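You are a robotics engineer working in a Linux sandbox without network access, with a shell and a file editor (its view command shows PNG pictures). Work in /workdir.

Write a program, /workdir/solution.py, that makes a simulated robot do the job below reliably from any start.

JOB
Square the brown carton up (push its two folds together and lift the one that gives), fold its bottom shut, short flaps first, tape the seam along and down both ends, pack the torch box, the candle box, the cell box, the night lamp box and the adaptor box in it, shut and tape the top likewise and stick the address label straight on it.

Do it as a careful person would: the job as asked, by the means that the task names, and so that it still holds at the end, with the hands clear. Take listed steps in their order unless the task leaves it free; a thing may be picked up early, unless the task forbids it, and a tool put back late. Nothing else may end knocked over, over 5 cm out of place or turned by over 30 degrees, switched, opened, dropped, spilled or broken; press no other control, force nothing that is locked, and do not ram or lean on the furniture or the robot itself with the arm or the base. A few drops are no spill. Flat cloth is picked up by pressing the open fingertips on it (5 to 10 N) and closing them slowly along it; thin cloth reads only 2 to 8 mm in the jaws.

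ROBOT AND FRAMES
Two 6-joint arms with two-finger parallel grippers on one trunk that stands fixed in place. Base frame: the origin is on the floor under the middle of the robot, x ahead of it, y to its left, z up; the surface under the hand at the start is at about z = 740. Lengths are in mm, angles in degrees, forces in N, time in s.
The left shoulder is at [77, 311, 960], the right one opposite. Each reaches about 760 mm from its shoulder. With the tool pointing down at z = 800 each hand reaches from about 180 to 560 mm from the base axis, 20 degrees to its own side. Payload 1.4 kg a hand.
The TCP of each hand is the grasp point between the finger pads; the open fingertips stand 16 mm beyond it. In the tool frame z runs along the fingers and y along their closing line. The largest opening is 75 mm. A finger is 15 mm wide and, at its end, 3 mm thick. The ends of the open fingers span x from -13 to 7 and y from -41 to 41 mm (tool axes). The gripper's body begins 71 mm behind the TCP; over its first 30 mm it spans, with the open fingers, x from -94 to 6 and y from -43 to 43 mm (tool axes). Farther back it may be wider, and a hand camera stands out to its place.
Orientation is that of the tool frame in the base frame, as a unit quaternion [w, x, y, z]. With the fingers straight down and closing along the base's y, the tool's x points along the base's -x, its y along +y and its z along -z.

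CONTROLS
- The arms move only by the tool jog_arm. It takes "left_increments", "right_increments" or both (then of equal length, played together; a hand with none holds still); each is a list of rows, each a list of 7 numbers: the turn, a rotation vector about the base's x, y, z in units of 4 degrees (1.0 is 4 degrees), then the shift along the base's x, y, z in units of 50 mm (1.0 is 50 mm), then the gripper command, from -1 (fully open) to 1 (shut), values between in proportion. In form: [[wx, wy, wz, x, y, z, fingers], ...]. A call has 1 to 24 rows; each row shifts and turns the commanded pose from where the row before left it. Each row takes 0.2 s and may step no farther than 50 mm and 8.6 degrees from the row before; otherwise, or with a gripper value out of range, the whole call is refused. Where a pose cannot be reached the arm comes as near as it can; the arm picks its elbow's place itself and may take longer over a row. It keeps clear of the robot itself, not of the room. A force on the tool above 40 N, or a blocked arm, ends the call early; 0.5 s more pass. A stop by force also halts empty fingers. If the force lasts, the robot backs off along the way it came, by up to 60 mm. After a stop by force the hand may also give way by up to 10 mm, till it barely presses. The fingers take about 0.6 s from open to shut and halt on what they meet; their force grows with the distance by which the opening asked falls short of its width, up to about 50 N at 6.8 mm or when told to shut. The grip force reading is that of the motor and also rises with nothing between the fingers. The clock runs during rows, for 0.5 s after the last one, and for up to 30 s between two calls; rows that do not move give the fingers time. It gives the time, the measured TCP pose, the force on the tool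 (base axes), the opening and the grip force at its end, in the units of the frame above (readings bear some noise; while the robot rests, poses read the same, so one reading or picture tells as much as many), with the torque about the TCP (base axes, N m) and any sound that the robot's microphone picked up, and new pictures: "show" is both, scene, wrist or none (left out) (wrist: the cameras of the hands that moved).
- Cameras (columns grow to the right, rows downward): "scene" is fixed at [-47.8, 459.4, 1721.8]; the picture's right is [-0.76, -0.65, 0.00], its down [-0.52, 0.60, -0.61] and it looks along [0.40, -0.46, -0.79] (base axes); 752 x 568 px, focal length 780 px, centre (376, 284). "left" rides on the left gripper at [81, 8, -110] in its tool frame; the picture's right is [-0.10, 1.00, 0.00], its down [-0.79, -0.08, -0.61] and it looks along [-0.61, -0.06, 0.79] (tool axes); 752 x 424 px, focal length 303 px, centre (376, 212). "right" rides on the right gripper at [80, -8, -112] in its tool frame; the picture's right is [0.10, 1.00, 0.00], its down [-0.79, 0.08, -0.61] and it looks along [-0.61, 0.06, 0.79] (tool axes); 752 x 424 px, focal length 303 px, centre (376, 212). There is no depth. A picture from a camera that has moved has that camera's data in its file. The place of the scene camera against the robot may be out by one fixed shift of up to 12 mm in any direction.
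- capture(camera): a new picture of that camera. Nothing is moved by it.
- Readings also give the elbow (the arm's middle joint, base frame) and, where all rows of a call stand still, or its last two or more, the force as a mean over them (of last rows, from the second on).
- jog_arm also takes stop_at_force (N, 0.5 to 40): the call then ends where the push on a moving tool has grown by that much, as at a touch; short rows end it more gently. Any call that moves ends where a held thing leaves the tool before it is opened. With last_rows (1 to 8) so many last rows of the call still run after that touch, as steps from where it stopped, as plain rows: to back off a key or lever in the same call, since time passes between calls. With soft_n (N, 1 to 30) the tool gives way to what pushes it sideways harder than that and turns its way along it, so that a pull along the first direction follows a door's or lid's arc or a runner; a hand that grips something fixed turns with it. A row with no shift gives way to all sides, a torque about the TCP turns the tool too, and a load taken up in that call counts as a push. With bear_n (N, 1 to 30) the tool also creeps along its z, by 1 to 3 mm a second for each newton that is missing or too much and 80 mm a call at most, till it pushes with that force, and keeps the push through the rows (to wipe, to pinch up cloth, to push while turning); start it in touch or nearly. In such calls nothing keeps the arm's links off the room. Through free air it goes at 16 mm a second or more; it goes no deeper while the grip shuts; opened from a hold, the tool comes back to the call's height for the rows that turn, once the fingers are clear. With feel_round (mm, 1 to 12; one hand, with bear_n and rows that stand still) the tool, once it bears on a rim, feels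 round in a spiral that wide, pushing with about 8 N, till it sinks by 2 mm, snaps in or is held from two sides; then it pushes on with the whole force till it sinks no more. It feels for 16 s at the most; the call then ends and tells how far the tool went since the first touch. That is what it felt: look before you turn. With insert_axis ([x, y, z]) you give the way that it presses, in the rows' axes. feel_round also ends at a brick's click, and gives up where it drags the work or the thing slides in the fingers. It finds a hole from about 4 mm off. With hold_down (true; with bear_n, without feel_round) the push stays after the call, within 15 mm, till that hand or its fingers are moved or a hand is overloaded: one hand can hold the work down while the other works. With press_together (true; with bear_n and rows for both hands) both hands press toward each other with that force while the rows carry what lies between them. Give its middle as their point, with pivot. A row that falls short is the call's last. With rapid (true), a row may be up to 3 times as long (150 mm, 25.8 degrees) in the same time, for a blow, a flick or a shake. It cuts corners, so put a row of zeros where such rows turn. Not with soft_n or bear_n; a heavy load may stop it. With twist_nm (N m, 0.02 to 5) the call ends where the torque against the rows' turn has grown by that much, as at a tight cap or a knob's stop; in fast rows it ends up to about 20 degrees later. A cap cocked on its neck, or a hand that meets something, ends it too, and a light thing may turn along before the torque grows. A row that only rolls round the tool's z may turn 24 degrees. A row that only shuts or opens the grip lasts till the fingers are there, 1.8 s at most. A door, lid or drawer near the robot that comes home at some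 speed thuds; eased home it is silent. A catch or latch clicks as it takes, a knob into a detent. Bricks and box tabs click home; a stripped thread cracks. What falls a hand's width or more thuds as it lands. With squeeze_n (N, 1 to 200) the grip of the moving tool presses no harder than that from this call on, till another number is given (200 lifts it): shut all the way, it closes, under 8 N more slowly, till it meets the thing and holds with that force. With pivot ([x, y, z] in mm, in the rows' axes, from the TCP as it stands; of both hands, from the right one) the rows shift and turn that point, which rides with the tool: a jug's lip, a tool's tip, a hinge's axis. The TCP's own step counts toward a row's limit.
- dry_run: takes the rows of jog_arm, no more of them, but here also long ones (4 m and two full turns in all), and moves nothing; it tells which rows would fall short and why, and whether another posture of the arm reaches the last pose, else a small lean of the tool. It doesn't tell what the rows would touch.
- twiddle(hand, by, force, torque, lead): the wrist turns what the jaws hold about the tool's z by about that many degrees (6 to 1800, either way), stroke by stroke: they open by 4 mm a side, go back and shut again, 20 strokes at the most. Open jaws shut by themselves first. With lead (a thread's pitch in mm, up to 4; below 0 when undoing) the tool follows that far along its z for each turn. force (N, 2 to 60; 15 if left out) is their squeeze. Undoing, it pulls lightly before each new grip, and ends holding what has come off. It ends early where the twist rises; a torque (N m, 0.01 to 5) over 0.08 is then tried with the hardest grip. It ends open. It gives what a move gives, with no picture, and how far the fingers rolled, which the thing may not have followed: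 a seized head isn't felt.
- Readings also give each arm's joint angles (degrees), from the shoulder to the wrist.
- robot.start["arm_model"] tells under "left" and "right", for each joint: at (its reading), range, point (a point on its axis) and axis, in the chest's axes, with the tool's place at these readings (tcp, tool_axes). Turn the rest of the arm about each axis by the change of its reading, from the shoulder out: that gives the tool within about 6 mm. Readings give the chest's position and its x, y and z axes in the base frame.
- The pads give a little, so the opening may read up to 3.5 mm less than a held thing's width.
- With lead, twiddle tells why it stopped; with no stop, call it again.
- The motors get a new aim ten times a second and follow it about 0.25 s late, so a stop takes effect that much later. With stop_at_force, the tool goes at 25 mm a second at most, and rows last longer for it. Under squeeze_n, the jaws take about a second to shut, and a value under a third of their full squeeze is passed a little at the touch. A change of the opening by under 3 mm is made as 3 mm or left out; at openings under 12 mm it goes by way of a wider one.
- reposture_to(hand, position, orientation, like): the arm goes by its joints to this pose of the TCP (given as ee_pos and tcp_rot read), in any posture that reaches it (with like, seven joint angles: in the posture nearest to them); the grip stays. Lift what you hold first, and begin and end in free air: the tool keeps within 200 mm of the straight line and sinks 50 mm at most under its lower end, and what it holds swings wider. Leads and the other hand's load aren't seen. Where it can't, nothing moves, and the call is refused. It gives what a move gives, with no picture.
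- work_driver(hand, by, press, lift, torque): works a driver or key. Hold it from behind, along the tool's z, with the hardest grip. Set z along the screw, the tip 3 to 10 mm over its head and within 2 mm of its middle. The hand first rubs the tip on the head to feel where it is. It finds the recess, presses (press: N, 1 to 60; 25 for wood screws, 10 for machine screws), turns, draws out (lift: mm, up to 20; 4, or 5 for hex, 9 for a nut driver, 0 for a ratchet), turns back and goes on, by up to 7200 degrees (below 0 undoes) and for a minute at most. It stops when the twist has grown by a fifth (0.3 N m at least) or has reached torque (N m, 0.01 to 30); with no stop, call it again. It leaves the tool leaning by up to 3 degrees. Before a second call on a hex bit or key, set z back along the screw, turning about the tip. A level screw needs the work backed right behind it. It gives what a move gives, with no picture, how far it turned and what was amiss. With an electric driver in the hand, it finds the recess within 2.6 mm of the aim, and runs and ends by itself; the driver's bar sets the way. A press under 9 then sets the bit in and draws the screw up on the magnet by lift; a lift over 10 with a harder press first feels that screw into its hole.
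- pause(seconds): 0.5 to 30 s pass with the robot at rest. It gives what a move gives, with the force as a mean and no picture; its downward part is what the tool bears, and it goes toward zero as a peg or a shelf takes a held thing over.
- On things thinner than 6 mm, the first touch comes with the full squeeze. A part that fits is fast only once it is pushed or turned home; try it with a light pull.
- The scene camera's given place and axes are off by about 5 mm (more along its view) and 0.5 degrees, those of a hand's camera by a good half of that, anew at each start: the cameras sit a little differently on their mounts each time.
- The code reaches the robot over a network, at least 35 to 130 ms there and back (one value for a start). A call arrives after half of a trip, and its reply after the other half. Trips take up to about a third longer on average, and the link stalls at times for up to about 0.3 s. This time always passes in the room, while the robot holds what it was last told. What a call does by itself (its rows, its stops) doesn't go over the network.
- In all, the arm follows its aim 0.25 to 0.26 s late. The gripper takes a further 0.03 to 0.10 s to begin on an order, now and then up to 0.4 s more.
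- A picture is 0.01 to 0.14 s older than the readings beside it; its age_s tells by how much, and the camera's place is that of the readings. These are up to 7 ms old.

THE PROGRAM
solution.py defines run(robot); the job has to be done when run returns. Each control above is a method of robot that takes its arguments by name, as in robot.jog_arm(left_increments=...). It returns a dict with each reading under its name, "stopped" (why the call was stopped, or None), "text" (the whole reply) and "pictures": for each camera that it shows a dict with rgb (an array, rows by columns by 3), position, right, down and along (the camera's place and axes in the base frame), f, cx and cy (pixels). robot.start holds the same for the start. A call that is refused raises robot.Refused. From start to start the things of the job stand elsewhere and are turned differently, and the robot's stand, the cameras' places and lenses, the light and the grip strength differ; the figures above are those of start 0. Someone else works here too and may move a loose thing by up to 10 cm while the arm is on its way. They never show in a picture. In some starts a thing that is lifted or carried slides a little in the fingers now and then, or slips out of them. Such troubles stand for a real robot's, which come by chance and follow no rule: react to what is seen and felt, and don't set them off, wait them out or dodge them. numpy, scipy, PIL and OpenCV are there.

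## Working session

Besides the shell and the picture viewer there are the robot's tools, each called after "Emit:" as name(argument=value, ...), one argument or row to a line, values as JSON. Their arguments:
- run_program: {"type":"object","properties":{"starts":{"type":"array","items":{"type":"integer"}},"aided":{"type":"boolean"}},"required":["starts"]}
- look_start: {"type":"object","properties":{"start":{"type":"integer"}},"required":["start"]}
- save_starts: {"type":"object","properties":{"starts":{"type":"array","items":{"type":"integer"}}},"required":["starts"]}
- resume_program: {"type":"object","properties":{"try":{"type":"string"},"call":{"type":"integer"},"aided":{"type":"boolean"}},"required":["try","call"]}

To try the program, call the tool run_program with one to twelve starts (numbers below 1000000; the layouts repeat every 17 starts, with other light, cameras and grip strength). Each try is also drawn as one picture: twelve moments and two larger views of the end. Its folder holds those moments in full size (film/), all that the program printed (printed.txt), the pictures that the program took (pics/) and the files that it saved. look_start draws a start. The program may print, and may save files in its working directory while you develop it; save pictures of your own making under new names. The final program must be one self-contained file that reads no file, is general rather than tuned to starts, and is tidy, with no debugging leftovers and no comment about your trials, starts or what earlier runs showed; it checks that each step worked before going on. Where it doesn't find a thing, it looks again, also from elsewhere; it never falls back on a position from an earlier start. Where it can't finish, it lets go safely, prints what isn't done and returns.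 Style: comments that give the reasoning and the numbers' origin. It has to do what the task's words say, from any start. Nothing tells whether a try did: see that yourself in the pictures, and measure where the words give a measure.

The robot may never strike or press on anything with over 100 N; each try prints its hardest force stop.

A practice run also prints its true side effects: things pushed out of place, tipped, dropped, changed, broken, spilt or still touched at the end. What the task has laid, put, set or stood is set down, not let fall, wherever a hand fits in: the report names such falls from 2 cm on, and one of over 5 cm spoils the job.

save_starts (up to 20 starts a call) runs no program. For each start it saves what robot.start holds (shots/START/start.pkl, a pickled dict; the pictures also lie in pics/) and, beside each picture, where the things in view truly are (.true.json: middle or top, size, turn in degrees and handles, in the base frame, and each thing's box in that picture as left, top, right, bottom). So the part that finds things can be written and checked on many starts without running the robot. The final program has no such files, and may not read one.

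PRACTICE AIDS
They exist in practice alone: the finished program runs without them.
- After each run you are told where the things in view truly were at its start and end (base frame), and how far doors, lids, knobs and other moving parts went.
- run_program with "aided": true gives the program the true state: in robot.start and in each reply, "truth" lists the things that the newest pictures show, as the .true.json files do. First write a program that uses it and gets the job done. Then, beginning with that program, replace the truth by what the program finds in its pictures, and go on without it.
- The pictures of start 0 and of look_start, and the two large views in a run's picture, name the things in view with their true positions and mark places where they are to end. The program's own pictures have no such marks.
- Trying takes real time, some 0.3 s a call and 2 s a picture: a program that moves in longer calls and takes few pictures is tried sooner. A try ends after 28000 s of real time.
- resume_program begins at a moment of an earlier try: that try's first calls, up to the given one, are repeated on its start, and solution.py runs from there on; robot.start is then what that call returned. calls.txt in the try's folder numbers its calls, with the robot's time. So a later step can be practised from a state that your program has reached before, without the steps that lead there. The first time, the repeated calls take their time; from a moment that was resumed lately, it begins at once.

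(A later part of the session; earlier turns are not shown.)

```bash
cd /workdir; cat src/c_motion.py
```

```text
# ---------------------------------------------------------------------------------------------
# Moving. The joints are soft, so the command leads them: by their give under the force that is
# wanted, by their friction, and by whatever lag the last reading still showed.
# ---------------------------------------------------------------------------------------------

FRICTION = vec(0.15, 0.5, 0.35, 0.25, 0.25, 0.25)   # degrees by which a moving joint trails
ROW_TIME, ROW_SHIFT, ROW_TURN, ROWS = 0.2, 48.0, 8.3, 24
NO_PUSH = (vec(0, 0, 0), vec(0, 0, 0))


class Trouble(Exception):
    """A step has not worked."""


class Arm(Linkage):
    """What is known about one arm. Readings and commands are those of the `ideal` linkage."""

    least_bend = 12.0       # toward a pose that is out of reach, the elbow keeps off its stop

    def __init__(self, hand):
        super().__init__(hand)
        self.ideal = Linkage(hand)
        self.offset = np.zeros(6)       # true joint angles less their readings
        self.reading = self.command = None
        self.anchored = False           # whether the command is known, not just estimated
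        self.opening = self.width = FULL_OPENING
        self.force = np.zeros(3)
        self.lag = np.zeros(6)
        self.sense = np.zeros(6)        # the way in which each joint last moved
        self.push = NO_PUSH             # (force in base axes, point in the tool frame)
        self.weight = NO_PUSH           # likewise, to bear what is carried
        self.holds = self.held = None   # the name of what is carried, and that thing

    @property
    def q(self):
        return self.ideal.joints(self.reading)[0] + self.offset

    @property
    def pose(self):
        return self.tool_pose(self.q)

    @property
    def load(self):
        return None if self.held is None else fill(self.held.blocks(), 45)

    def spare(self, q):
        return np.minimum(super().spare(q), super().spare(q - self.offset))

    def lead(self, q, push):
        return sum(self.give(q, *load) for load in (push, self.weight) if load is not NO_PUSH) - self.offset

    def commands(self, path, push):
        """The joint commands that take the arm through the joint angles of `path`."""
        out, before = [self.ideal.joints(self.command)[0]], self.q
        for q in path:
            self.sense = np.where(np.abs(q - before) > 0.15, np.sign(q - before), self.sense)
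            out.append(np.clip(q + self.lead(q, push) + self.lag + FRICTION * self.sense,
                               JOINT_LOW + [0, 0, 2, 0, 0, 0], JOINT_HIGH))
            before = q
        self.push = push
        return np.array(out)

    def lag_now(self):
        return (self.ideal.joints(self.command)[0] - self.q - self.lead(self.q, self.push)
                - FRICTION * self.sense)


class Motion:
    """Both arms, moved along paths of joint angles."""

    def __init__(self, robot):
        self.robot, self.heard = robot, ""
        self.elbow_room = 0.0       # the added room that plans leave round the arms
        self.arm = {hand: Arm(hand) for hand in HANDS}
        self.read(robot.start)
        for hand, arm in self.arm.items():
            arm.opening = arm.width
            self.anchor(hand)

    def read(self, reply):
        self.reply = reply
        self.heard += "".join(line for line in reply["text"].splitlines() if "heard" in line)
        for hand, arm in self.arm.items():
            arm.reading = shift(reply[hand + "_ee_pos"])
            arm.reading[:3, :3] = Rotation.from_quat(np.roll(reply[hand + "_tcp_rot"], -1)).as_matrix()
            arm.width, arm.force = reply[hand + "_width"], vec(*reply[hand + "_contact_force"])

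    def send(self, poses, **options):
        """Command these poses, one a row. False if the robot would not go all the way."""
        rows = {}
        for hand, way in poses.items():
            arm, way = self.arm[hand], np.concatenate([[self.arm[hand].command], way])
            turns = rotation_vector(way[1:] @ inverse(way[:-1])) / 4
            fingers = np.full((len(turns), 1), np.clip(1 - 2 * arm.opening / FULL_OPENING, -1, 1))
            rows[hand] = np.hstack([turns, np.diff(origin(way), axis=0) / 50, fingers]).tolist()
            arm.command = way[-1]
        for first in range(0, len(turns), ROWS):
            part = {hand + "_increments": r[first:first + ROWS] for hand, r in rows.items()}
            self.read(self.robot.jog_arm(**part, **options))
            stopped = self.reply["stopped"]
            if stopped or "out of reach" in self.reply["text"]:
                for hand in HANDS if stopped else poses:
                    self.anchor(hand)
                if stopped:
                    raise Trouble(str(stopped))
                return False
        return True

    def anchor(self, hand):
        """After a call has ended early the command is unknown; this sets it to the reading."""
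        arm, reply = self.arm[hand], self.reply
        arm.command, arm.lag, arm.push, arm.anchored = arm.reading, np.zeros(6), NO_PUSH, True
        try:
            self.read(self.robot.reposture_to(
                hand=hand, position=list(reply[hand + "_ee_pos"]),
                orientation=list(reply[hand + "_tcp_rot"]), like=list(reply[hand + "_joint angles"])))
        except self.robot.Refused:
            arm.anchored = False
            arm.command = arm.ideal.tool_pose(arm.q - arm.offset + arm.give(arm.q, -arm.force, (0, 0, 0)))

    def follow(self, paths, pushes=None, speed=80.0, learn=0.0):
        """Take the arms through equally long paths of joint angles, ending with the given pushes.

        `learn` is the share of a free hand's remaining error that later commands make up for."""
        knots = {h: self.arm[h].commands(path, (pushes or {}).get(h, NO_PUSH))
                 for h, path in paths.items()}
        count = len(next(iter(knots.values())))

        def poses_at(times):
            return {h: self.arm[h].ideal.tool_pose(vec(*[np.interp(times, range(count), j) for j in k.T]))
                    for h, k in knots.items()}

        fine = np.linspace(0, count - 1, 24 * count)
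        step = min(ROW_SHIFT, speed * ROW_TIME)
        turn = min(ROW_TURN, step / 3)      # a degree swings the wrist by about 3 mm
        lengths = np.max([np.maximum(norm(np.diff(origin(p), axis=0)) / step,
                                     norm(rotation_vector(p[1:] @ inverse(p[:-1]))) / turn)
                          for p in poses_at(fine).values()], 0)
        along = np.r_[0, np.cumsum(lengths + 1e-9)]
        # Fast moves begin and end with shorter rows, so that the soft wrist does not swing.
        ramp = [0.3, 0.65] if speed > 100 and along[-1] > 1 else []
        sizes = np.cumsum(ramp + [1] * int(np.ceil(along[-1] - 2 * sum(ramp))) + ramp[::-1])
        done = self.send(poses_at(np.interp(sizes / sizes[-1] * along[-1], along, fine)))
        for arm in [self.arm[hand] for hand in paths if done]:
            if not arm.push[0].any():
                arm.lag = arm.lag + learn * (arm.lag_now() - arm.lag)
        return done

    def move(self, poses, pushes=None, speed=80.0, learn=0.0):
        """The same for one tool pose, or a list of them, for each hand."""
        paths = {h: self.arm[h].joints(np.reshape(p, (-1, 4, 4)))[0] for h, p in poses.items()}
        return self.follow(paths, pushes, speed, learn)

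    def settle(self, poses, within=1.5, speed=80.0):
        """Go to poses in free air and correct until the fingertips are there."""
        for _ in range(4):
            self.move(poses, speed=speed, learn=0.9)
            if any(int(newtons) > 7 for newtons in re.findall(r"leant on .* up to (\d+) N", self.reply["text"])):
                self.elbow_room += 10
                raise Trouble("something is in the arm's way")
            if any(norm(self.arm[hand].force) > 15 for hand in poses):     # more than the joints' friction
                raise Trouble("something is in the hand's way")
            if all(norm(origin(self.arm[h].pose) - origin(p)) < within for h, p in poses.items()):
                break

    def relax(self, *hands):
        """Forget the lag that was learnt under a load."""
        for hand in hands:
            self.arm[hand].lag = np.zeros(6)

    def fingers(self, hand, opening, squeeze=200, rows=3):
        """Open or shut one hand at rest; gives the width that it then reads."""
        arm = self.arm[hand]
        arm.opening = opening
        self.send({hand: [arm.command] * rows}, squeeze_n=squeeze)
        return arm.width

    def wait(self, seconds):
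        self.read(self.robot.pause(seconds=seconds))
```

```bash
cd /workdir; cat src/g_watch.py; sed -n 1,60p src/d_things.py
```

```text
# ---------------------------------------------------------------------------------------------
# Keeping track of things. All are found once; each is measured again just before it is touched.
# ---------------------------------------------------------------------------------------------

# Joint angles from which a hand sees the table. Each joint varies widely, so its error shows.
SURVEY = ((-10, 0, 75, 75, 100, -65), (10, 15, 60, 70, 85, -95), (60, -15, 120, 65, 130, -90),
          (65, 15, 85, 70, 120, -100), (65, 0, 100, 70, 145, 0), (45, 10, 70, 75, 80, 75),
          (65, 20, 75, 55, 105, 105), (0, 20, 95, 45, 30, 100), (-20, -5, 105, 55, 25, 90))
REST = (-20, -10, 90, 76, 62, -42)      # high up and to the side, looking at the middle
# Until the table has been seen, the arms keep above all that could stand on it or beside it.
UNSEEN = [block((500, 0, 790), (700, 1600, 120)), block((760, 0, 880), (400, 1600, 280)),
          block((500, 720, 830), (700, 400, 200)), block((500, -780, 850), (700, 400, 300))]
SLIDES = vec(50, 50, 0, 0, 0, 20)       # how a thing on the table may differ from what is expected
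PROVEN = 0.7                            # a wrongly placed outline meets edges along 0.6 of it at most


def carton_freedom(corner=6.0, flaps=6.0, tilt=0.7):
    return np.r_[50, 50, 2 * tilt, tilt, tilt, 20, corner, np.broadcast_to(flaps, 4), [4 * tilt] * 4]


FLAT = carton_freedom(0, 0, 0)


class Watcher(Planner):
    """A planner that learns from pictures where the things are."""

    def __init__(self, robot):
        super().__init__(robot)
        self.cameras = {name: Camera(name) for name in CAMERA_ERRORS}

    def view(self, name):
        view = View(self.cameras[name], self.robot.capture(camera=name)["pictures"][name], self.arm)
        self.cameras[name].mount = view.mount
        return view

    def rest(self, *hands):
        for hand in hands:
            if np.abs(self.arm[hand].q - REST).max() > 5:
                self.travel(hand, self.arm[hand].tool_pose(REST))
            if not self.arm[hand].anchored:
                self.anchor(hand)

    def table_margin(self, points, pose=None):
        """How far all of the points lie inside the table's edges."""
        local = place_all(inverse(self.things["table"].pose if pose is None else pose), points)
        return (TABLE_SIZE / 2 - np.abs(local))[..., :2].min((-1, -2))

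    def tour(self, again):
        self.things = {"unseen": Thing(np.eye(4), UNSEEN)}
        self.rest(*HANDS)
        views = []
        for hand in HANDS:
            for q in SURVEY:
                self.travel(hand, self.arm[hand].tool_pose(q + again * vec(-8, -3, -2, 0, -8, 0)), opening=0)
                views.append(self.view(hand))
            self.rest(hand)
        return views + [self.view("scene")]

    def calibrate(self, names, views, reaches):
        """Measure these things together with the errors of the arms and cameras."""
        things = fit([self.things[name] for name in names], [FLAT] + [SLIDES] * (len(names) - 1),
                     views, self.blocks("table", *names), reaches, calibrate=True)
        self.things.update(zip(names, things))
        for hand, arm in self.arm.items():
            errors = self.cameras[hand].errors
            arm.base, arm.offset = Linkage(hand, errors[BASE]).base, errors[JOINTS]

    def find_table(self, views):
        """The wall behind it and the floor before it are greyish too, so its edges decide."""
        self.things["board"] = self.locate("board", [board_at(shift(780, 50, BOARD_LEVEL))], views, SLIDES, 300, 30)
        points, board = corners(self.things["carton"].blocks()), origin(self.things["board"].pose)

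        def possible(poses):    # under all but a flap of the carton, with the leaflet on its back half
            return (self.table_margin(points, poses) > -FLAP) & (np.abs(board[0] - origin(poses)[..., 0] - 190) < 85)

        def best(tables):
            return max((fit([table], [SLIDES], views, BODY, (20, 5))[0] for table in tables), key=lambda t: t.proof)

        table = best(find(table_at(shift(570, y, TABLE)), views, (170, 120), 6, possible) for y in (-280, -100, 80))
        poses = table.pose @ shift(np.arange(-420, 421, 35), 0, 0)
        self.things["table"] = best([table] + [table.but(pose=pose) for pose in poses if possible(pose)])

    def survey(self, attempt=0):
        """Find everything. The flat carton, large and of known size, serves as a calibration chart."""
        views = self.tour(attempt)
        for camera in self.cameras.values():
            camera.grey = np.median(np.vstack([v.table_shades() for v in views if v.camera is camera]), 0)
        flat = Carton(np.eye(4)).lying(shift(400, 0, TABLE), 2.0)
        self.things = {"carton": find(flat, views, (220, 300), 60)}
        self.calibrate(["carton"], views, (60, 25, 8, 4))
        self.find_table(views)
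        table = self.things["table"].pose @ shift(0, 0, -TABLE)
        wanted = {"gun": Gun(table @ shift(0, 0, GUN_LEVEL)),
                  "feeder": feeder_at(table @ shift(0, 0, LABEL_LEVEL))}
        wanted.update({name: Box(name, table @ raised(TABLE + size[2] / 2)) for name, size in BOXES.items()})
        for name, thing in wanted.items():
            self.things[name] = self.locate(name, [thing], views, SLIDES, TABLE_SIZE[:2] / 2,
                                            90 if name in BOXES else 45)
        self.calibrate(["carton"] + [name for name in ("gun", "feeder", *BOXES)
                                     if self.things[name].proof > PROVEN], views, (6, 4))
        missing = [name for name, thing in self.things.items() if thing.proof < PROVEN and name != "table"]
        if missing:
            raise Trouble("not found: " + ", ".join(missing))

    def locate(self, name, guesses, views, freedom, reach, turn):
        """The best fitting of the guesses, taken as they are or moved to where their colour shows."""
        others, found, tried = self.blocks(name, "table") + self.carried(), [], []

        def untried(poses):
            return gaps(vec(*origin(poses).T, 0), others + tried) > 10

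        def proof():
            return max([thing.proof for thing in found], default=0)

        for guess in guesses:
            if np.max(reach) < 200 and proof() < 0.85:
                found += [fit([guess], [freedom], views, others, reaches)[0] for reaches in ((7, 4), (20, 7, 4))]
        for enough in (0.85, 0.75, PROVEN, PROVEN):
            spots = []
            for guess in guesses:
                if proof() < enough:
                    rough = find(guess, views, reach, turn, untried)
                    found += fit([rough], [freedom], views, others, (30, 10, 4))
                    spots.append(block(origin(rough.pose), (30, 30, 30)))
            tried += spots
        best = max(found, key=lambda thing: thing.proof)
        if name in BOXES and best.proof < 0.85:     # a shadow or the table's edge may run beside it
            for aside, turned in ((-7, -5), (-7, 5), (7, -5), (7, 5)):
                found += fit([best.but(pose=best.pose @ shift(0, aside, 0) @ rz(turned))], [freedom], views, others, (7, 4))
        return max(found, key=lambda thing: thing.proof)

    def in_sight(self, hand, tools, opening, points, blocks):
        """The share of the points that the hand's camera would see from each of the tool poses."""
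        mount = self.cameras[hand].mount
        eyes = origin(tools @ mount)[..., None, :]
        rays, distances = unit(points - eyes), norm(points - eyes)
        local = rays @ (tools @ mount)[..., :3, :3]
        seen = (np.abs(local[..., :2]) < local[..., 2:] * (1.1, 0.62)).all(-1)    # the picture's edges
        seen &= depth_along(eyes, rays, blocks) > distances
        other = sparse(self.balls(OTHER[hand])) + (0, 0, 0, 15)
        for balls in (move_balls(tools, hand_balls(opening)[:-7] + (0, 0, 0, 4)), other):
            centres = balls[..., :3] - eyes
            along = rays @ np.swapaxes(centres, -1, -2)
            aside = (norm(centres) ** 2 - balls[..., 3] ** 2)[..., None, :] - along**2
            seen &= ~((aside < 0) & (along > 0) & (along < distances[..., None])).any(-1)
        return seen.mean(-1)

    def face(self, hand, points, hiding, distance, elsewhere=False):
        """Take a hand to where its camera sees the points, from about that far."""
        arm, blocks, middle = self.arm[hand], self.blocks(), points.mean(0)
        mount = self.cameras[hand].mount
        bearing, eye = atan2(*(middle - origin(arm.base))[1::-1]), origin(arm.pose @ mount)

        def tools(rows):
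            swing, lean, roll, across, down, far = np.moveaxis(rows, -1, 0)
            target = place(mount, unit(vec(across, down, 1)) * far[..., None] * distance)
            return shift(middle) @ rz(bearing + swing) @ ry(-lean) @ DOWN @ rz(roll) @ shift(-target)

        def risk(rows):
            poses = tools(rows)
            sight = unit(middle - origin(poses @ mount))
            # Seen aslant and from the hand's own side, walls and flaps show their height.
            cost = 2 * (1 - self.in_sight(hand, poses, 0, points, hiding))
            cost += norm(sight - unit(vec(0.45, 0.5 * MIRROR[hand], -0.75))) ** 2
            cost += 0.3 * (rows[:, 5] - 1) ** 2 + 0.03 * norm(arm.joints(poses)[0] - arm.q) / 60
            cost += elsewhere * np.exp(-norm(origin(poses @ mount) - eye) / 100)
            return 0.15 * cost + self.risk({hand: poses}, 0, blocks, margin=25)

        row = choose(risk, (-70, -10, -110, -0.8, -0.55, 0.7), (70, 80, 110, 0.8, 0.1, 1.4), "look", 300, 6)
        log("  view", hand, "%.2f" % self.in_sight(hand, tools(row), 0, points, hiding), origin(tools(row) @ mount) - middle, arm.joints(tools(row))[0].round())  # DEBUG
        self.travel(hand, tools(row), opening=0)

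    def glance(self, name, cameras, freedom=SLIDES, guesses=(), reach=130, turn=45):
        """Measure a thing from where the cameras are now. False if it doesn't show well enough."""
        views = [self.view(camera) for camera in cameras]
        thing = self.locate(name, [self.things[name], *guesses], views, freedom, reach, turn)
        if name == "carton" and freedom[7] >= 10:
            thing, = fit([find_flaps(thing, views)], [freedom], views, self.blocks(name, "table") + self.carried(), (7, 4))
        good = thing.proof > PROVEN and thing.doubt[:2].max() < 3
        judge(self, name, thing)  # DEBUG
        if good:
            self.things[name] = thing
        return good

    def shows(self, colour, points, cameras):
        """The share of the points at which the cameras see this colour."""
        seen = sum(sample(view.map_of(colour), view.project(points) / 2).sum((0, 1)) for view in map(self.view, cameras))
        log("  shows", colour, "%.2f" % (seen[0] / (seen[1] + 1)), seen)  # DEBUG
        return seen[0] / (seen[1] + 1)

    def hover(self, hand, name, pose_for, opening=FULL_OPENING):
        """Go to a pose next to a thing, and make sure that nobody has moved it meanwhile."""
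        planned = self.things[name]
        for _ in range(3):
            before = self.things[name]
            self.travel(hand, pose_for(before), opening=opening)
            seen = self.glance(name, [hand, "scene"])
            if not seen:
                self.look(name, [hand])
            if self.things[name].away_from(planned) > 35:   # the grip has to be planned anew
                break
            if seen and self.things[name].away_from(before) < 12:
                return
        raise Trouble("the %s has been moved" % name)

    def confirm_carton(self):
        """With the hands about to touch the carton, make sure that nobody has moved it meanwhile."""
        before = self.things["carton"]
        if self.glance("carton", CAMERA_ERRORS, carton_freedom(1, 2)) and self.things["carton"].away_from(before) > 12:
            raise Trouble("the carton has been moved")
        self.things["carton"] = before

    def check_hold(self, hand, cameras, noticeable):
        """Measure how the held thing sits in the fingers. It can only slide and turn along the pads."""
        arm, views = self.arm[hand], [self.view(camera) for camera in cameras]
        gripped = arm.held.but(pose=arm.pose @ arm.held.pose, hand=arm.pose)
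        unmoved, seen = (fit([gripped], [vec(5, 1, 5, 0.7, turn, 0.7)], views, self.blocks("table"), reaches)[0]
                         for turn, reaches in ((0.3, (5,)), (6, (20, 8, 4))))
        slid = inverse(arm.pose) @ seen.pose @ inverse(arm.held.pose); log("  held", arm.holds, origin(slid), rotation_vector(slid), seen.away_from(gripped)); judge(self, arm.holds, seen); gripped.proof = unmoved.proof; judge(self, arm.holds, gripped)  # DEBUG
        if unmoved.proof < min(PROVEN, seen.proof - 0.12) and seen.proof > 0.6 and seen.away_from(gripped) > noticeable:
            arm.held.pose = inverse(arm.pose) @ seen.pose
            log("  !! hold corrected")  # DEBUG

    def look(self, name, hands, freedom=SLIDES, guesses=()):
        """Go and measure a thing. If it isn't where it should be, look from elsewhere and wider."""
        thing, hiding = self.things[name], self.blocks(name, "table")
        points = np.random.default_rng(0).permutation(corners(thing.blocks()))[:24]
        distance = 160 + 0.7 * norm(np.ptp(points, axis=0))
        for again in range(4):
            for hand in hands:
                self.face(hand, points, hiding, distance + 50 * again, elsewhere=again > 0)
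            shapes = [*guesses, *thing.tumbled()] if again else guesses
            leaning = np.pad(again * vec(0, 0, 2, 3, 3), (0, len(freedom) - 5))
            if self.glance(name, (*hands, "scene"), freedom + leaning, shapes, 130 + 60 * again**2, 45 + 45 * again):
                return self.things[name]
        raise Trouble("the %s can't be found" % name)

    def drag(self, name):
        """Draw a thing nearer and into the open, with the fingertips on the part to be gripped.
        A row is how far it goes in x and y, the hand's turn, lean and roll, and how far ahead of
        the middle it presses. False if there is no room."""
        thing, others = self.things[name], self.blocks(name)
        pose, half = part = thing.blocks()[0]
        top = origin(raised(100) @ pose)
        top = top + DOWNWARD * depth_along(top, DOWNWARD, [part])

        def way(row):
            return vec(row[..., 0], row[..., 1], 0)

        def touch(row, share, height=0):
            point = top + (0, 0, height) + share * way(row) + row[..., 5:] * half.min() * unit(way(row))
            return touching(rz(row[..., 2]) @ ry(-row[..., 3]) @ DOWN @ rz(row[..., 4]), point, DOWNWARD, 10)

        def risk(hand, rows):
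            now, midway, end = (gaps(move_balls(shift(share * way(rows)), fill([part], 30)), others).min(-1)
                                for share in (0, 0.4, 1))
            total = nearness(end, 25) + 0.3 * nearness(midway - np.minimum(now, 10), 5) + 0.05 * (rows[:, 3] / 25) ** 2
            total = total + 0.5 * (rows[:, 5] + 0.3) ** 2       # pressed behind its middle, a box does not roll over
            total = total + 0.5 * nearness(way(rows) @ unit(ARM_BASE[hand] - top), 70)
            total = total + nearness(self.table_margin((top + way(rows))[:, None]) - 20, 10)
            return total + sum(self.risk({hand: touch(rows, share)[0]}, 10, others, alone=True) for share in (0, 1))

        bounds = (-70, -70, -90, -10, -100, -0.3), (70, 70, 90, 80, 100, 0.7)
        value, row, hand = min(((*least(partial(risk, hand), *bounds, 900, 16), hand) for hand in HANDS), key=lambda o: o[0])
        log("  drag", name, hand, row, "risk %.2f" % value); explain(partial(risk, hand), row)  # DEBUG
        if value > MOST_RISK or norm(way(row)) < 15:
            return False
        self.rest(OTHER[hand])
        self.travel(hand, touch(row, 0, 30)[0], opening=10)
        self.settle({hand: touch(row, 0, 8)[0]}, 2.5)
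        for share, force in ((0, 5), (0.5, 5), (1, 5), (1, 1)):
            pose, spot = touch(row, share)
            self.move({hand: pose}, {hand: (force * (DOWNWARD + 0.5 * np.sign(share) * unit(way(row))), spot)}, 50)
        self.move({hand: touch(row, 1, 40)[0]}, speed=150)
        thing.pose = shift(way(row)) @ thing.pose
        self.look(name, [hand])
        return True


# ---------------------------------------------------------------------------------------------
# The things of the job, each made of blocks. Their sizes are those of the real things.
# ---------------------------------------------------------------------------------------------

TABLE, TABLE_SIZE = 740.0, vec(700, 930, 1)
LENGTH, WIDTH, DEPTH, FLAP, CARD = 220.0, 150.0, 102.0, 75.0, 3.5   # from crease to crease
FAR, LEFT, NEAR, RIGHT = range(4)       # the carton's sides, counted round its z from its +x
UPPER, LOWER = range(2)
BOXES = {"torch box": (125, 38, 38), "candle box": (130, 46, 30), "cell box": (68, 48, 24),
         "night lamp box": (75, 50, 40), "adaptor box": (66, 50, 40)}
BOX_COLOURS = dict(zip(BOXES, ("black", "white", "orange", "blue", "green")))
LABEL, LABEL_LEVEL = vec(114, 76, 0.3), TABLE + 75
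BOARD_LEAN, BOARD_LEVEL = 30.0, TABLE + 133

# The tape gun lies on its side. Its origin is the middle of the handle; x runs toward the roller.
GUN_LEVEL = TABLE + 29
HANDLE = vec(128, 19.5, 31)
ROLL, ROLL_RADIUS, HUB_RADIUS = vec(129.3, 26.3, 0), 54.0, 37.0
ROLLER, ROLLER_RADIUS = vec(234.2, -33.2, 0), 12.0
GUN_WEIGHT, GUN_BALANCE = 4.0, vec(135, 15, 0)
ON_NOSE = rx(-90) @ rz(45)      # standing on roll and roller, with the handle in the air


def block(middle, size):
    return shift(middle), vec(*size) / 2


# The robot's own deck, mast and arm mounts, which it refuses to touch.
BODY = [block((0, 0, 832), (330, 900, 66)), block((0, 0, 1300), (80, 80, 900)),
        block((60, 300, 930), (100, 100, 120)), block((60, -300, 930), (100, 100, 120))]


class Thing:
    """A rigid thing, made of the blocks `parts`. In a picture it is found by its `marks` and
    measured by the outline of its `skin`, both lists of (colour, block), and by its `rims`, which
    are circles (middle, radius). A block of no colour only hides others."""

    hand = None

    def __init__(self, pose, parts, skin=(), marks=(), rims=()):
        self.pose, self.parts, self.skin, self.marks, self.rims = pose, parts, skin, marks, rims

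    def blocks(self):
        return [(self.pose @ pose, half) for pose, half in self.parts]

    def looks(self):
        return [(colour, (self.pose @ pose, half)) for colour, (pose, half) in self.skin]

    def but(self, **changes):
        other = copy.deepcopy(self)
        vars(other).update(changes)
        return other

    def away_from(self, other):
        """How far it lies from another copy of itself, at the corner that differs most."""
        return norm(corners(self.blocks()) - corners(other.blocks())).max()

    def tumbled(self):
        """The other ways in which it could lie here after a mishap."""
        return []
```

```bash
cd /workdir; cat src/j_pack.py; cat src/z_run.py
```

```text
# ---------------------------------------------------------------------------------------------
# Packing. The boxes go in two lanes toward the far end, which leaves the near flap room to be
# creased. A slot is a box's place along and across the carton and the height of what it lies on.
# ---------------------------------------------------------------------------------------------

SLOTS = dict(zip(BOXES, ((38, -35, 0), (37, 32, 0), (-4, 31, 30), (55, -31, 38), (70, 31, 30))))
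FLOOR = 8.5 - DEPTH / 2 - 1.5   # two layers of flaps, from the carton's middle
RELEASE = 8.0                   # there is room for the fingers to open by this much
USUAL_LEAN = 40.0               # most boxes go in with the hand leaning on them by about this
GENTLY = 12.0                   # newtons; enough for a box, and too little to dent it


def box_grip(box, along, lean, tilt=0, askew=0):
    """The hand on a box, in the box's frame. The fingertips go 20 mm down its sides at most."""
    height = box.size[2]
    level = np.maximum(height - 20, 7 + span(box) / 2 * np.abs(sin(tilt)))
    return shift(along, 0, level - height / 2) @ rz(askew) @ rx(tilt) @ ry(-lean) @ DOWN @ raised(-TIP)


def span(box):
    """How wide the hand opens for a box."""
    return min(box.size[1] + 22, FULL_OPENING)


def faced(box, hand, turn=0):
    """The same box, described with its x pointing away from the arm: along it, or at `turn` to that."""
    turn += 90 * (box.size[1] > box.size[0])
    turn += 180 * ((box.pose @ rz(turn))[:2, 0] @ (origin(box.pose) - ARM_BASE[hand])[:2] < 0)
    return box.reframed(rz(turn))


def at_and_over(tool):
    """The pose of a grip, and the one from which it is approached."""
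    return tool, raised(25) @ tool @ raised(-25)


def pick_box(bot, hand, name, grip):
    arm = bot.arm[hand]
    bot.hover(hand, name, lambda box: at_and_over(box.pose @ grip)[1], span(bot.things[name]))
    box = bot.things[name]
    tool = box.pose @ grip
    bot.settle({hand: tool})
    width = bot.fingers(hand, 0, GENTLY, rows=7)
    log("  width", width)  # DEBUG
    if not -6 < width - box.size[1] < 10:       # a box that is gripped aslant reads wider
        raise Trouble("the %s was missed" % name)
    box.pose = tool @ shift(0, origin(inverse(tool) @ arm.pose)[1], 0) @ inverse(grip)
    bot.take(hand, name)
    bot.move({hand: at_and_over(tool)[1]}, learn=0.7)


def put_box(bot, hand, pose, opening):
    tool = pose @ inverse(bot.arm[hand].held.pose)
    bot.settle({hand: raised(12) @ tool}, 2.5)
    bot.move({hand: raised(-3) @ tool}, speed=30)
    if origin(bot.arm[hand].pose - tool)[2] > 18:       # the lowest box is 24 mm high
        raise Trouble("the %s does not go down" % bot.arm[hand].holds)
    bot.release(hand, opening)


def grip_bounds(box):
    """Bounds on the numbers of `box_grip`. Tilted further, the upper finger would miss the box."""
    return (-10, 0, -box.size[2] / 2, -12), (10, 60, box.size[2] / 2, 12)


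def grip_risk(bot, hand, box, pose, blocks, rows):
    """The risk in taking the box from this pose, or in leaving it there."""
    aslant = 0.3 * np.abs(rows[:, 2:4]).sum(-1)     # a degree adds this much to the width between the pads
    total = 0.05 * ((rows[:, :4] / (30, 100, 10, 10)) ** 2).sum(-1)
    total = total + 0.5 * nearness(span(box) - box.size[1] - aslant - 8, 4)
    return total + sum(0.7 * bot.risk({hand: tool}, span(box), blocks, alone=True)
                       for tool in at_and_over(pose @ box_grip(box, *rows.T[:4])))


def grip_options(bot, name, blocks):
    """(Least risk, hand, turn) for each hand and each way round in which it can span the box."""
    boxes = {(hand, turn): faced(bot.things[name], hand, turn) for hand in HANDS for turn in (0, 90)}
    return [(least(partial(grip_risk, bot, hand, box, box.pose, blocks), *grip_bounds(box))[0], hand, turn)
            for (hand, turn), box in boxes.items() if box.size[1] < FULL_OPENING - 6]


def when_packing(bot, name):
    """The blocks that will be round a box when it is its turn to be packed."""
    if bot.to_pack is None:
        upright = Carton(np.eye(4))
        upright.flaps[LOWER] = 90
        bot.to_pack = upright.but(pose=work_place(bot, upright)[0])
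    return bot.blocks("carton", *list(BOXES)[:list(BOXES).index(name) + 1]) + bot.to_pack.blocks()


def plan_box_move(bot, name, room, lean=None):
    """How to move a box away from the balls of `room`, to where the left hand can take it with this
    lean. Without one it isn't due yet, and may be moved again. Gives the risk, the hand, the box as
    that faces it, the grip and the spot."""
    others, later, lying = bot.blocks(name), when_packing(bot, name), faced(bot.things[name], "left")

    def spots(rows):
        return shift(rows[..., 4], rows[..., 5], TABLE + lying.size[2] / 2) @ rz(rows[..., 6])

    def risk(hand, turn, rows):
        box, spot = faced(lying, hand, turn), spots(rows)
        balls = move_balls(spot, fill(lying.parts, 30))
        total = nearness(gaps(balls, others).min(-1), 10) + nearness(bot.table_margin(balls[..., :3]), 8)
        total = total + nearness(gap_between(balls, room), 8) + 0.2 * nearness(rows[:, 5], 150) + abs(turn) / 450
        total = total + nearness((spot[:, :3, 0] * unit(origin(spot) - ARM_BASE["left"])).sum(-1), 0.1)
        total = total + sum(grip_risk(bot, hand, box, pose, others, rows) for pose in (box.pose, spot @ rz(turn)))
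        then = sum(0.5 * bot.risk({"left": tool}, span(lying), later, alone=True, margin=6)
                   for tool in at_and_over(spot @ box_grip(lying, 0, USUAL_LEAN if lean is None else lean)))
        return total + (0.6 * then / (0.6 + then) if lean is None else then)

    bounds = np.hstack([grip_bounds(lying), [(230, -150, -100), (680, 480, 60)]])
    grips = grip_options(bot, name, others)
    options = [(hand, turn) for value, hand, across in grips if value < min(grips)[0] + 1 for turn in {across, -across}]
    hand, turn = min(options, key=lambda option: least(partial(risk, *option), *bounds, 400, 6)[0])
    row, box = choose(partial(risk, hand, turn), *bounds, "move the " + name, 600, 12), faced(lying, hand, turn)
    log("  by", hand, turn)  # DEBUG
    return risk(hand, turn, row[None])[0], hand, box, box_grip(box, *row[:4]), spots(row) @ rz(turn)


def carry_box(bot, hand, box, grip, spot):
    bot.things[box.name] = box
    bot.rest(OTHER[hand])
    pick_box(bot, hand, box.name, grip)
    bot.travel(hand, at_and_over(spot @ grip)[1], 180)
    put_box(bot, hand, spot, span(box))
    bot.move({hand: at_and_over(spot @ grip)[1]}, speed=150)
    bot.things[box.name] = faced(box.but(pose=spot), "left")
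    bot.rest("right")


def move_box(bot, name, room, lean=None):
    """A box that is hard to get at is first dragged into the open."""
    for bearable in (0.7, 1.0):
        if min(grip_options(bot, name, bot.blocks(name)))[0] < bearable or not bot.drag(name):
            break
    carry_box(bot, *plan_box_move(bot, name, room, lean)[1:])


def fetch_boxes(bot, room):
    """Boxes that would be hard to get at behind the carton are fetched while that lies flat, if there is a place for them."""
    for name in BOXES:
        now, later = (min(grip_options(bot, name, blocks))[0] for blocks in (bot.blocks(name), when_packing(bot, name)))
        log("  grips", name, "%.2f %.2f" % (now, later))  # DEBUG
        if later > now + 0.2:
            try:
                value, *plan = plan_box_move(bot, name, room, USUAL_LEAN)
            except Trouble:
                continue
            if value < min(later + 0.5, 2):
                carry_box(bot, *plan)
                bot.rest("left")


def way_in(carton, box, row, share):
    """The box on its way into its slot (share 0) from above the flaps (1). The row gives its tilt
    toward the middle, then how far ahead and how pitched it is at three points of the way."""
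    along, across, level = SLOTS[box.name]
    weights = [np.interp(share, (0, 0.25, 0.5, 1), point) for point in np.eye(4)[1:]]
    middle = vec(along + row[..., 1:4] @ weights, across * (1 - share),
                 FLOOR + level + box.size[2] / 2 + (200 - level) * share)
    return levelled(carton.pose) @ shift(middle) @ rx(row[..., 0] * np.sign(across)) @ ry(-row[..., 4:] @ weights)


def way_in_risk(bot, box, grip, rows):
    """From palm to camera the hand is nearly as long as the carton. Brushing a wall does no harm,
    but nothing may come down on the rim."""
    carton, opening = bot.things["carton"], box.size[1] + RELEASE
    rim = [(pose @ raised(half[2]), half * (1, 1, 0)) for pose, half in (carton.panel(side, UPPER) for side in range(4))]
    total, steps = 0.03 * ((rows / (8, 40, 40, 40, 25, 25, 25)) ** 2).sum(-1), []
    for share in np.linspace(0, 1, 13):
        at = way_in(carton, box, rows, share)
        balls = np.concatenate([move_balls(at @ grip, sparse(hand_balls(opening))),
                                move_balls(at, vec(*corners(box.parts).T, 0))], -2)
        steps.append(nearness(gaps(balls, rim).min(-1) - 4, 6) + 0.5 * nearness(gaps(balls, carton.blocks()[1::3]).min(-1), 3)
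                     + 0.5 * nearness(gaps(balls, carton.blocks()[::3]).min(-1), 3))
        if share in (0, 0.5, 1):
            total = total + bot.risk({"left": at @ grip}, opening, bot.blocks("carton", box.name))
    return total + np.max(steps, 0) + np.mean(steps, 0)


def fell_in(bot, name):
    """Whether the box has slipped out over the carton, and does not lie anywhere outside it."""
    def beyond_walls():
        return (np.abs(origin(inverse(bot.things["carton"].pose) @ bot.things[name].pose))[:2] - (LENGTH / 2, WIDTH / 2)).max()

    if beyond_walls() > 25:
        return False
    try:
        bot.look(name, HANDS)
    except Trouble:
        return True
    return beyond_walls() < 0


def pack_box(name, bot, attempt):
    if attempt and fell_in(bot, name):
        del bot.things[name]
        return
    back_to_work(bot, attempt)
    bot.rest("right")
    bot.to_pack = bot.things["carton"]
    left, low, high = bot.arm["left"], (0, -20, -30, -40, -20, -25, -25), (12, 20, 30, 40, 20, 25, 25)

    def packing(rows):
        return 0.15 * (rows[:, 0] / 30) ** 2 + way_in_risk(bot, box, box_grip(box, *rows.T[:2]), rows[:, 2:])

    def picking_too(rows):
        return packing(rows) + sum(bot.risk({"left": tool}, span(box), bot.blocks(name))
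                                   for tool in at_and_over(box.pose @ box_grip(box, *rows.T[:2])))

    box = bot.things[name] = faced(bot.look(name, ["left"]), "left")
    bounds = (-20, -15) + low, (12 + box.size[0] / 6, 42) + high
    value, row = least(packing, *bounds)
    if least(picking_too, *bounds)[0] > value + 0.5:
        move_box(bot, name, fill(bot.things["carton"].blocks(), 110), row[1])
        box = bot.things[name]
    pick_box(bot, "left", name, box_grip(box, *choose(picking_too, *bounds, "pack the " + name)[:2]))
    held = left.held

    def tools(row, *shares):
        return [way_in(bot.things["carton"], box, row, share) @ inverse(held.pose) for share in shares]

    bot.travel("left", tools(np.zeros(7), 1)[0], 180)
    bot.check_hold("left", CAMERA_ERRORS, 10)
    if not bot.glance("carton", CAMERA_ERRORS, carton_freedom(1, 3, 0)):
        bot.look("carton", ["right"], carton_freedom(1, 10, 0))
        bot.rest("right")
    row = choose(partial(way_in_risk, bot, box, inverse(held.pose)), low, high, "pack the " + name)
    bot.move({"left": tools(row, 1)}, learn=0.8)
    try:
        bot.move({"left": tools(row, 0.85, 0.7)}, learn=0.6)
        bot.move({"left": tools(row, 0.5, 0.25)})
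        put_box(bot, "left", way_in(bot.things["carton"], box, row, 0), box.size[1] + RELEASE)
    finally:    # on any other way out, the hand would catch on the carton
        bot.relax("left")
        way_out = [tool for tool in tools(row, 0.25, 0.5, 0.75) if origin(tool - left.pose)[2] > 0]
        bot.move({"left": way_out + tools(row, 1)}, speed=100)
    del bot.things[name]
    peek(bot, "left"); log("  slot", *[(n[:3], place(inverse(bot.robot.G @ bot.things["carton"].pose), t["centre"]).round(), t["tilt"]) for n, t in bot.robot.T.items() if n == name])  # DEBUG


# ---------------------------------------------------------------------------------------------
# The job.
# ---------------------------------------------------------------------------------------------

# What is to be done, by which step, and how often that may be begun.
STEPS = [("squaring the carton", square_up, 14),
         ("standing it up", stand_up, 8),
         ("folding its bottom", fold_bottom, 4),
         ("taping its bottom", tape_seam, 6),
         ("putting the gun aside", park_gun, 4),
         ("turning the carton over", turn_over, 9),
         *[("packing the " + name, partial(pack_box, name), 8) for name in BOXES],
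         ("folding the top", fold_top, 4),
         ("taping the top", tape_seam, 6),
         ("putting the gun aside", park_gun, 4),
         ("putting the gun back", return_gun, 4),
         ("taking the label", take_label, 4),
         ("laying the label on", lay_label, 3),
         ("pressing the label down", press_label, 2)]


def free_hand(bot, hand):
    """Lay down what a hand still holds, and draw it out of the work."""
    arm = bot.arm[hand]
    bot.relax(hand)
    if arm.held:
        bot.wait(3)     # if it has slipped out, the fingers take this long to shut
    if arm.held and arm.width > 8:
        if arm.holds == "gun":
            put_gun(bot, bot.picked_from)
        else:
            bot.travel(hand, raised(45) @ bot.picked_from @ inverse(arm.held.pose), 150)
            put_box(bot, hand, bot.picked_from, FULL_OPENING)
    elif arm.held:      # it has slipped out, and lies somewhere below
        bot.release(hand)
    elif arm.width > arm.opening + 0.4 and arm.holds != "label":    # it pinches a flap
        bot.fingers(hand, min(arm.width + 25, FULL_OPENING), rows=5)
    bot.move({hand: [arm.pose, raised(25) @ arm.pose @ raised(-35)]})


def let_go(bot):
    """After a trouble, bring both hands to rest. They may be stopped again on the way."""
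    for attempt in range(4):
        try:
            for hand in HANDS:
                if bot.arm[hand].held or origin(bot.arm[hand].pose)[2] < TABLE + 300:
                    free_hand(bot, hand)
            return bot.rest(*HANDS[::(-1) ** attempt])
        except Trouble as trouble:
            log("!! TROUBLE in let_go", trouble)  # DEBUG
            if attempt == 3:
                raise trouble


def perform(bot, step, attempts):
    """Each step begins by looking, so it can be begun again from wherever it went wrong."""
    bot.elbow_room = 0.0
    for attempt in range(attempts):
        try:
            return step(bot, attempt)
        except Trouble as trouble:
            log("!! TROUBLE", trouble); peek(bot)  # DEBUG
            let_go(bot)
            if attempt == attempts - 1:
                raise


def run(robot):
    bot, left_to_do = Watcher(robot), list(STEPS)
    try:
        perform(bot, Watcher.survey, 3)
        while left_to_do:
            perform(bot, *left_to_do[0][1:])
            left_to_do.pop(0)
        bot.rest(*HANDS)
    except (Trouble, robot.Refused) as trouble:
        print("Stopped: %s. Not done: %s." % (trouble, "; ".join(name for name, *_ in left_to_do) or "nothing"))
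```

```bash
cd /workdir; cat src/e_plan.py; cat dev/v8.py; cat dev/gl.py; cat dev/ed.py
```

```text
# ---------------------------------------------------------------------------------------------
# Planning. A step fixes where the fingertips go; how the hand leans and rolls there is searched
# for. Every near miss adds to a risk, which reaches 1 where something would touch.
# ---------------------------------------------------------------------------------------------

MOST_RISK = 4.0
STRETCHED = 34.0        # with its elbow bent by less, the arm strays from its command
DOWNWARD = vec(0, 0, -1)
FINGER_COUNT = 2 * len(FINGER)
HAND_COUNT = FINGER_COUNT + len(PALM)
UPPER_ARM = slice(HAND_COUNT, HAND_COUNT + len(ARM[0][1]))
ARM_COUNT = HAND_COUNT + sum(len(balls) for _, balls in ARM)


def nearness(gap, scale):
    return np.exp(np.minimum(-np.asarray(gap, float) / scale, 200))


def sparse(balls):
    """Fewer balls for the fingers, enough to keep two arms apart."""
    return np.concatenate([balls[..., :FINGER_COUNT:3, :], balls[..., FINGER_COUNT:, :]], -2)


def near(blocks, balls):
    """Those of the blocks that any of the balls may come close to."""
    low, high = (f(balls[..., :3].reshape(-1, 3), 0) for f in (np.min, np.max))
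    return [(pose, half) for pose, half in blocks
            if pose.ndim > 2 or norm(origin(pose) - np.clip(origin(pose), low, high)) < norm(half) + 70]


def least(risk, low, high, samples=300, rounds=7):
    """The least risk that is found between the bounds, and its row of numbers."""
    row, merit = search(lambda rows: -np.log(risk(rows) + 1e-6), low, high, samples, rounds)
    return np.exp(-merit), row


def choose(risk, low, high, what, samples=300, rounds=7):
    """The least risky row of numbers between the bounds. A poor one is searched for again."""
    found = []
    for effort in (1, 2, 3):
        found.append(least(risk, low, high, samples * effort, rounds * effort))
        value, row = min(found, key=lambda pair: pair[0])
        if value < 0.5 * effort:
            break
    if value > 0.4 or what not in ("move the arm", "look"): log("  plan", what, row, "risk %.2f" % value)  # DEBUG
    if value > 0.4: explain(risk, row)  # DEBUG
    if value > MOST_RISK:
        raise Trouble("no room to " + what)
    return row


def touching(attitude, point, way, opening=0):
    """The pose of this attitude in which the fingertips, coming along `way`, touch the point;
    and where they do, in the tool frame."""
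    attitude = shift(-origin(attitude)) @ attitude
    balls = hand_balls(opening)[[0, 2, 5, len(FINGER), len(FINGER) + 2, len(FINGER) + 5]]
    ahead = rotate(inverse(attitude), way)
    share = np.exp(ahead @ balls[:, :3].T + balls[:, 3])
    mean = share / share.sum(-1, keepdims=True) @ balls
    spot = mean[..., :3] + mean[..., 3:] * ahead
    return shift(point) @ attitude @ shift(-spot), spot


def raised(height):
    return shift(0, 0, height)


def between(start, end, share):
    """The pose that lies this share of the way from one pose to another."""
    turn = twist(np.r_[0, 0, 0, share * rotation_vector(end @ inverse(start))])
    return shift(origin(start) + share * (origin(end) - origin(start))) @ turn @ shift(-origin(start)) @ start


class Planner(Motion):
    """Motion that keeps clear of the things on the table."""

    def __init__(self, robot):
        super().__init__(robot)
        self.things = {}
        self.picked_from = self.gun_home = self.work_pose = self.to_pack = self.label_grip = None

    def blocks(self, *without):
        return [b for name, thing in self.things.items() if name not in without for b in thing.blocks()]

    def carried(self):
        return [(arm.pose @ pose, half) for arm in self.arm.values() if arm.held for pose, half in arm.held.blocks()]

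    def balls(self, hand):
        arm = self.arm[hand]
        return arm.balls(arm.q, arm.width, arm.load)

    def arm_risk(self, balls, blocks, touched=()):
        """The risk for one arm among blocks. Only the fingers may meet those that are `touched`."""
        gap, body = gaps(balls, near(blocks, balls)), gaps(balls[..., FINGER_COUNT:, :], BODY)
        gap[..., HAND_COUNT:ARM_COUNT] -= self.elbow_room
        body[..., UPPER_ARM.start - FINGER_COUNT:UPPER_ARM.stop - FINGER_COUNT] = 100
        gap[..., FINGER_COUNT:] = np.minimum(gap[..., FINGER_COUNT:], body)
        rest = balls[..., FINGER_COUNT:ARM_COUNT, :]
        rest = np.minimum(gaps(rest, touched), rest[..., 2] - rest[..., 3] - TABLE)
        gap[..., FINGER_COUNT:ARM_COUNT] = np.minimum(gap[..., FINGER_COUNT:ARM_COUNT], rest)
        # The scales grow with the error in where each part truly is.
        parts = np.split(gap, [FINGER_COUNT, HAND_COUNT, ARM_COUNT], -1)
        return sum(nearness(p.min(-1), scale) for p, scale in zip(parts, (2, 4, 7, 5)) if p.size)

    def refusal(self, joints, opening, pushes={}, alone=False):
        """The risk that the robot won't go there. It judges the commands, not the true poses."""
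        total, balls = 0, []
        for hand, arm in self.arm.items():
            if hand in joints:
                q = joints[hand] + arm.lead(joints[hand], pushes.get(hand, NO_PUSH))
                balls.append(sparse(np.delete(arm.ideal.balls(q, opening[hand]), UPPER_ARM, -2)))
                total = total + nearness(gaps(balls[-1], BODY).min(-1) - 8, 3) + nearness(arm.ideal.spare(q), 2)
            elif not alone:
                balls.append(sparse(arm.ideal.balls(arm.ideal.joints(arm.command)[0], arm.opening)))
        return total if alone else total + nearness(gap_between(*balls), 4)

    def risk(self, tools, opening, blocks, touched=(), load={}, alone=False, margin=0, pushes={}):
        """The risk with the hands at these poses. A hand that isn't named stays, unless `alone`."""
        opening = opening if isinstance(opening, dict) else dict.fromkeys(tools, opening)
        total, joints, balls = 0, {}, {}
        for hand, tool in tools.items():
            joints[hand], spare = self.arm[hand].joints(tool)
            balls[hand] = self.arm[hand].balls(joints[hand], opening[hand], load.get(hand)) + (0, 0, 0, margin)
            total = total + nearness(spare - 3, 3) + self.arm_risk(balls[hand], blocks, touched)
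            total = total + 0.25 * above(-joints[hand][..., 2], -STRETCHED, 5)
        if not alone:
            pair = [sparse(balls[h] if h in balls else self.balls(h)) for h in HANDS]
            total = total + nearness(gap_between(*pair), 5)
        return total + self.refusal(joints, opening, pushes, alone)

    def way_to(self, hand, end):
        """Joint angles that lead to `end`: on a straight line, or bulging round what is between."""
        arm, blocks, other = self.arm[hand], self.blocks(), sparse(self.balls(OTHER[hand]))
        start, opening, load = arm.q, max(arm.width, arm.opening), arm.load
        ends = arm.balls(np.array([start, end]), opening, load)
        count = int(np.clip(norm(ends[1] - ends[0]).max() / 25, 9, 24))
        share = (1 - cos(np.linspace(0, 180, count + 1)))[:, None] / 2

        def way(bulge):
            hump = np.sqrt(sin(180 * share))
            return start + (end - start) * share + hump * (bulge[..., None, :6] + bulge[..., None, 6:] * (2 * share - 1))

        def room(balls):
            return np.minimum(gaps(balls, near(blocks, balls)), balls[..., 2] - balls[..., 3] - TABLE)

        def risk(bulge):
            q = way(bulge)[..., 1:-1, :]
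            balls = arm.balls(q, opening, load)
            # A fast arm strays by 2 cm. Near an end, where it is slow, it only has to gain room.
            wanted = np.min([np.minimum(room(at) - 6 + 0.2 * norm(balls - at), 24) for at in ends], 0)
            risks = (nearness((room(balls) - wanted).min(-1), 2.5) + self.arm_risk(balls, [])
                     + nearness(gap_between(sparse(balls), other) - min(apart - 10, 25), 4)
                     + self.refusal({hand: q}, {hand: opening}))
            return 0.5 * risks.max(-1) + 0.1 * ((bulge / most) ** 2).sum(-1)

        apart, most = gap_between(sparse(ends), other).min(), np.tile(vec(35, 45, 45, 60, 45, 60), 2)
        if risk(0 * most) < 0.15:
            return way(0 * most)[1:]
        # Cubes make the search try small bulges most.
        row = choose(lambda rows: risk(rows**3 * most), -np.ones(12), np.ones(12), "move the arm", 150, 5)
        return way(row**3 * most)[1:]

    def travel(self, hand, goal, speed=240.0, opening=None):
        """Go to a pose through free air. Fingers that are near something only shut at the end."""
        arm = self.arm[hand]
        opening = arm.opening if opening is None else opening
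        if opening > arm.opening or gaps(self.balls(hand)[:FINGER_COUNT], self.blocks()).min() > 30:
            arm.opening = opening
        for _ in range(3):
            self.relax(hand)
            done = self.follow({hand: self.way_to(hand, arm.joints(goal)[0])}, speed=speed, learn=0.7)
            if done or norm(origin(arm.pose) - origin(goal)) < 20:
                if arm.opening != opening:
                    self.fingers(hand, opening)
                return
        raise Trouble("the arm was stopped on its way")

    def take(self, hand, name, weight=NO_PUSH):
        """From now on the thing rides with the hand; `arm.held` has its pose in the tool frame."""
        arm, thing = self.arm[hand], self.things.pop(name)
        self.picked_from = thing.pose
        arm.holds, arm.held, arm.weight = name, thing.but(pose=inverse(arm.pose) @ thing.pose), weight

    def release(self, hand, opening=FULL_OPENING):
        arm = self.arm[hand]
        self.things[arm.holds] = arm.held.but(pose=grounded(arm.held, levelled(arm.pose @ arm.held.pose)))
        arm.holds, arm.held, arm.weight = None, None, NO_PUSH
        self.fingers(hand, opening)

    def press(self, hand, touch, force, speed=60.0):
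        """Bear down with the fingertips; `touch` is what `touching` gives."""
        self.move({hand: touch[0]}, {hand: (vec(0, 0, -force), touch[1])}, speed)



"""replay the survey of debug runs: python dev/v8.py 42.1 42.5 ..."""
exec(open('/workdir/dev/lib.py').read());exec(open('/workdir/dev/data.py').read())
from multiprocessing import Pool
import sys
Motion.anchor=lambda *a:None
def one(r):
    t0=time.time();S=shots('%03d_start%s'%(int(r.split('.')[0]),r.split('.')[1]))[:19];T=truths(S)
    for s in S: s['last']['text']=''
    w=Watcher(FR(S[0]['last']));V=[mkview(s,w.cameras) for s in S];w.tour=lambda *a:V;o=[r]
    for v in V: v.arms={h:(q,wd,w.arm[h]) for h,(q,wd,_) in v.arms.items()}
    try: w.survey()
    except Trouble as e: o.append(str(e))
    TH=w.things;t=T['brown carton'];G=flat_at(*t['centre'][:2],t['yaw']+90).pose@inverse(TH['carton'].pose);o.append('%.2f %s'%(TH['carton'].proof,origin(G).round()))
    for n in list(TH)[1:]:
        P=G@TH[n].pose;t=T.get({'gun':'red tape gun','feeder':'address label'}.get(n,n),dict(centre=(0,0,0),yaw=0))
        p=place(P,(93.3,17.5,0)) if n=='gun' else origin(P);e=(p-t['centre'])[:2]
        o.append('|%s %s %.0f %.2f'%(n[:3],np.round(e).astype(int) if norm(e)>4 else '',wrap(heading(P)-t['yaw'],180 if n in BOXES else 90),TH[n].proof))
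    globals().update(locals());return ' '.join(o)+' %.0fs'%(time.time()-t0)
if __name__=='__main__': print('\n'.join(Pool(2).map(one,sys.argv[1:],1)))
"""replay glances: python dev/gl.py 47.5:307,310 ... (draws /tmp/m.png) | 47.5 [name-part] (all, no drawing; prints only bad ones)"""
import sys
exec(open('/workdir/dev/lib.py').read());exec(open('/workdir/dev/dbg.py').read().split('\n#--')[0]);exec(open('/workdir/dev/data.py').read())
LINES=[];log=lambda *a:LINES.append(' '.join(str(round(float(x),1) if isinstance(x,(float,np.floating)) else x) for x in a))
def runname(a): r,s=a.split('.');return '%03d_start%s'%(int(r),s)
def glances(run):
    f=open(f'/workdir/runs/{run}/glances.pkl','rb');o=[]
    try:
        while 1: o.append(pickle.load(f))
    except EOFError: return o
def replay_bot(run,g,S):
    n,name,cams,st=g[:4];ss=[S[n+1+i] for i in range(len(cams))]
    r=FR(ss[0]['last']);b=Watcher(r);restore(b,st);r.T=truths([s for k,s in S.items() if k<=n+len(cams)]);r.n=n+len(cams);V=[]
    def view(c):
        s=[s for s in ss if s['camera']==c][0];V.append(View(b.cameras[c],dict(s['pic'],rgb=rgb(s)),b.arm));return V[-1]
    b.view=view;return b,V,ss
def unpack(v):
    if isinstance(v,tuple) and v and v[0]=='thing':
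        o=object.__new__(globals()[v[1]]);vars(o).update(v[2]);return o
    return [unpack(x) for x in v] if isinstance(v,list) else v
if __name__=='__main__':
  ims=[];parts=[a for a in sys.argv[1:] if not a[0].isdigit()]
  for a in [a for a in sys.argv[1:] if a[0].isdigit()]:
    run=runname(a.split(':')[0]);S={s['n']:s for s in shots(run)};want=[int(k) for k in a.split(':')[1].split(',')] if ':' in a else None;P=[]
    for g in glances(run):
        n,name,cams=g[:3]
        if want and n+len(cams) not in want or parts and not any(p in name for p in parts): continue
        b,V,ss=replay_bot(run,g,S);args=unpack(g[4]) if len(g)>4 else [carton_freedom(6,15)]*(name=='carton')
        got=[];_j=judge;judge=lambda b,n,t:(got.append(t),_j(b,n,t));ok=b.glance(name,cams,*args);judge=_j;P.append(got[-1].proof)
        if want or not ok or P[-1]<.78: print(a.split(':')[0],ok,' '.join(LINES[-1].split())[:170])
        if want:
            fit([got[-1]],[args[0] if args else SLIDES],V,b.blocks(name,'table'),(4,));k=1 if name in('carton',) else 2 if name=='gun' else 2.2
            draw(V,ss,'/tmp/g.png',len(V),k,(400,330));im=cv2.imread('/tmp/g.png');ims+=[i for i in np.split(im,im.shape[1]//400,1) if i.any()]
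    if not want: print(a,len(P),np.round(np.percentile(P,(0,10,50)),2).tolist() if P else '')
  if ims: sheet(ims,4)
def sub(p,*pairs):
    import glob
    p=(glob.glob('/workdir/src/'+p+'*') or ['/workdir/'+p])[0];s=open(p).read()
    for a,b in zip(pairs[::2],pairs[1::2]):
        if isinstance(a,tuple): i=s.index(a[0]);j=s.index(a[1],i) if a[1] else len(s);s=s[:i]+b+s[j:]
        else:
            assert a in s,(p,a);s=s.replace(a,b)
    open(p,'w').write(s)
```

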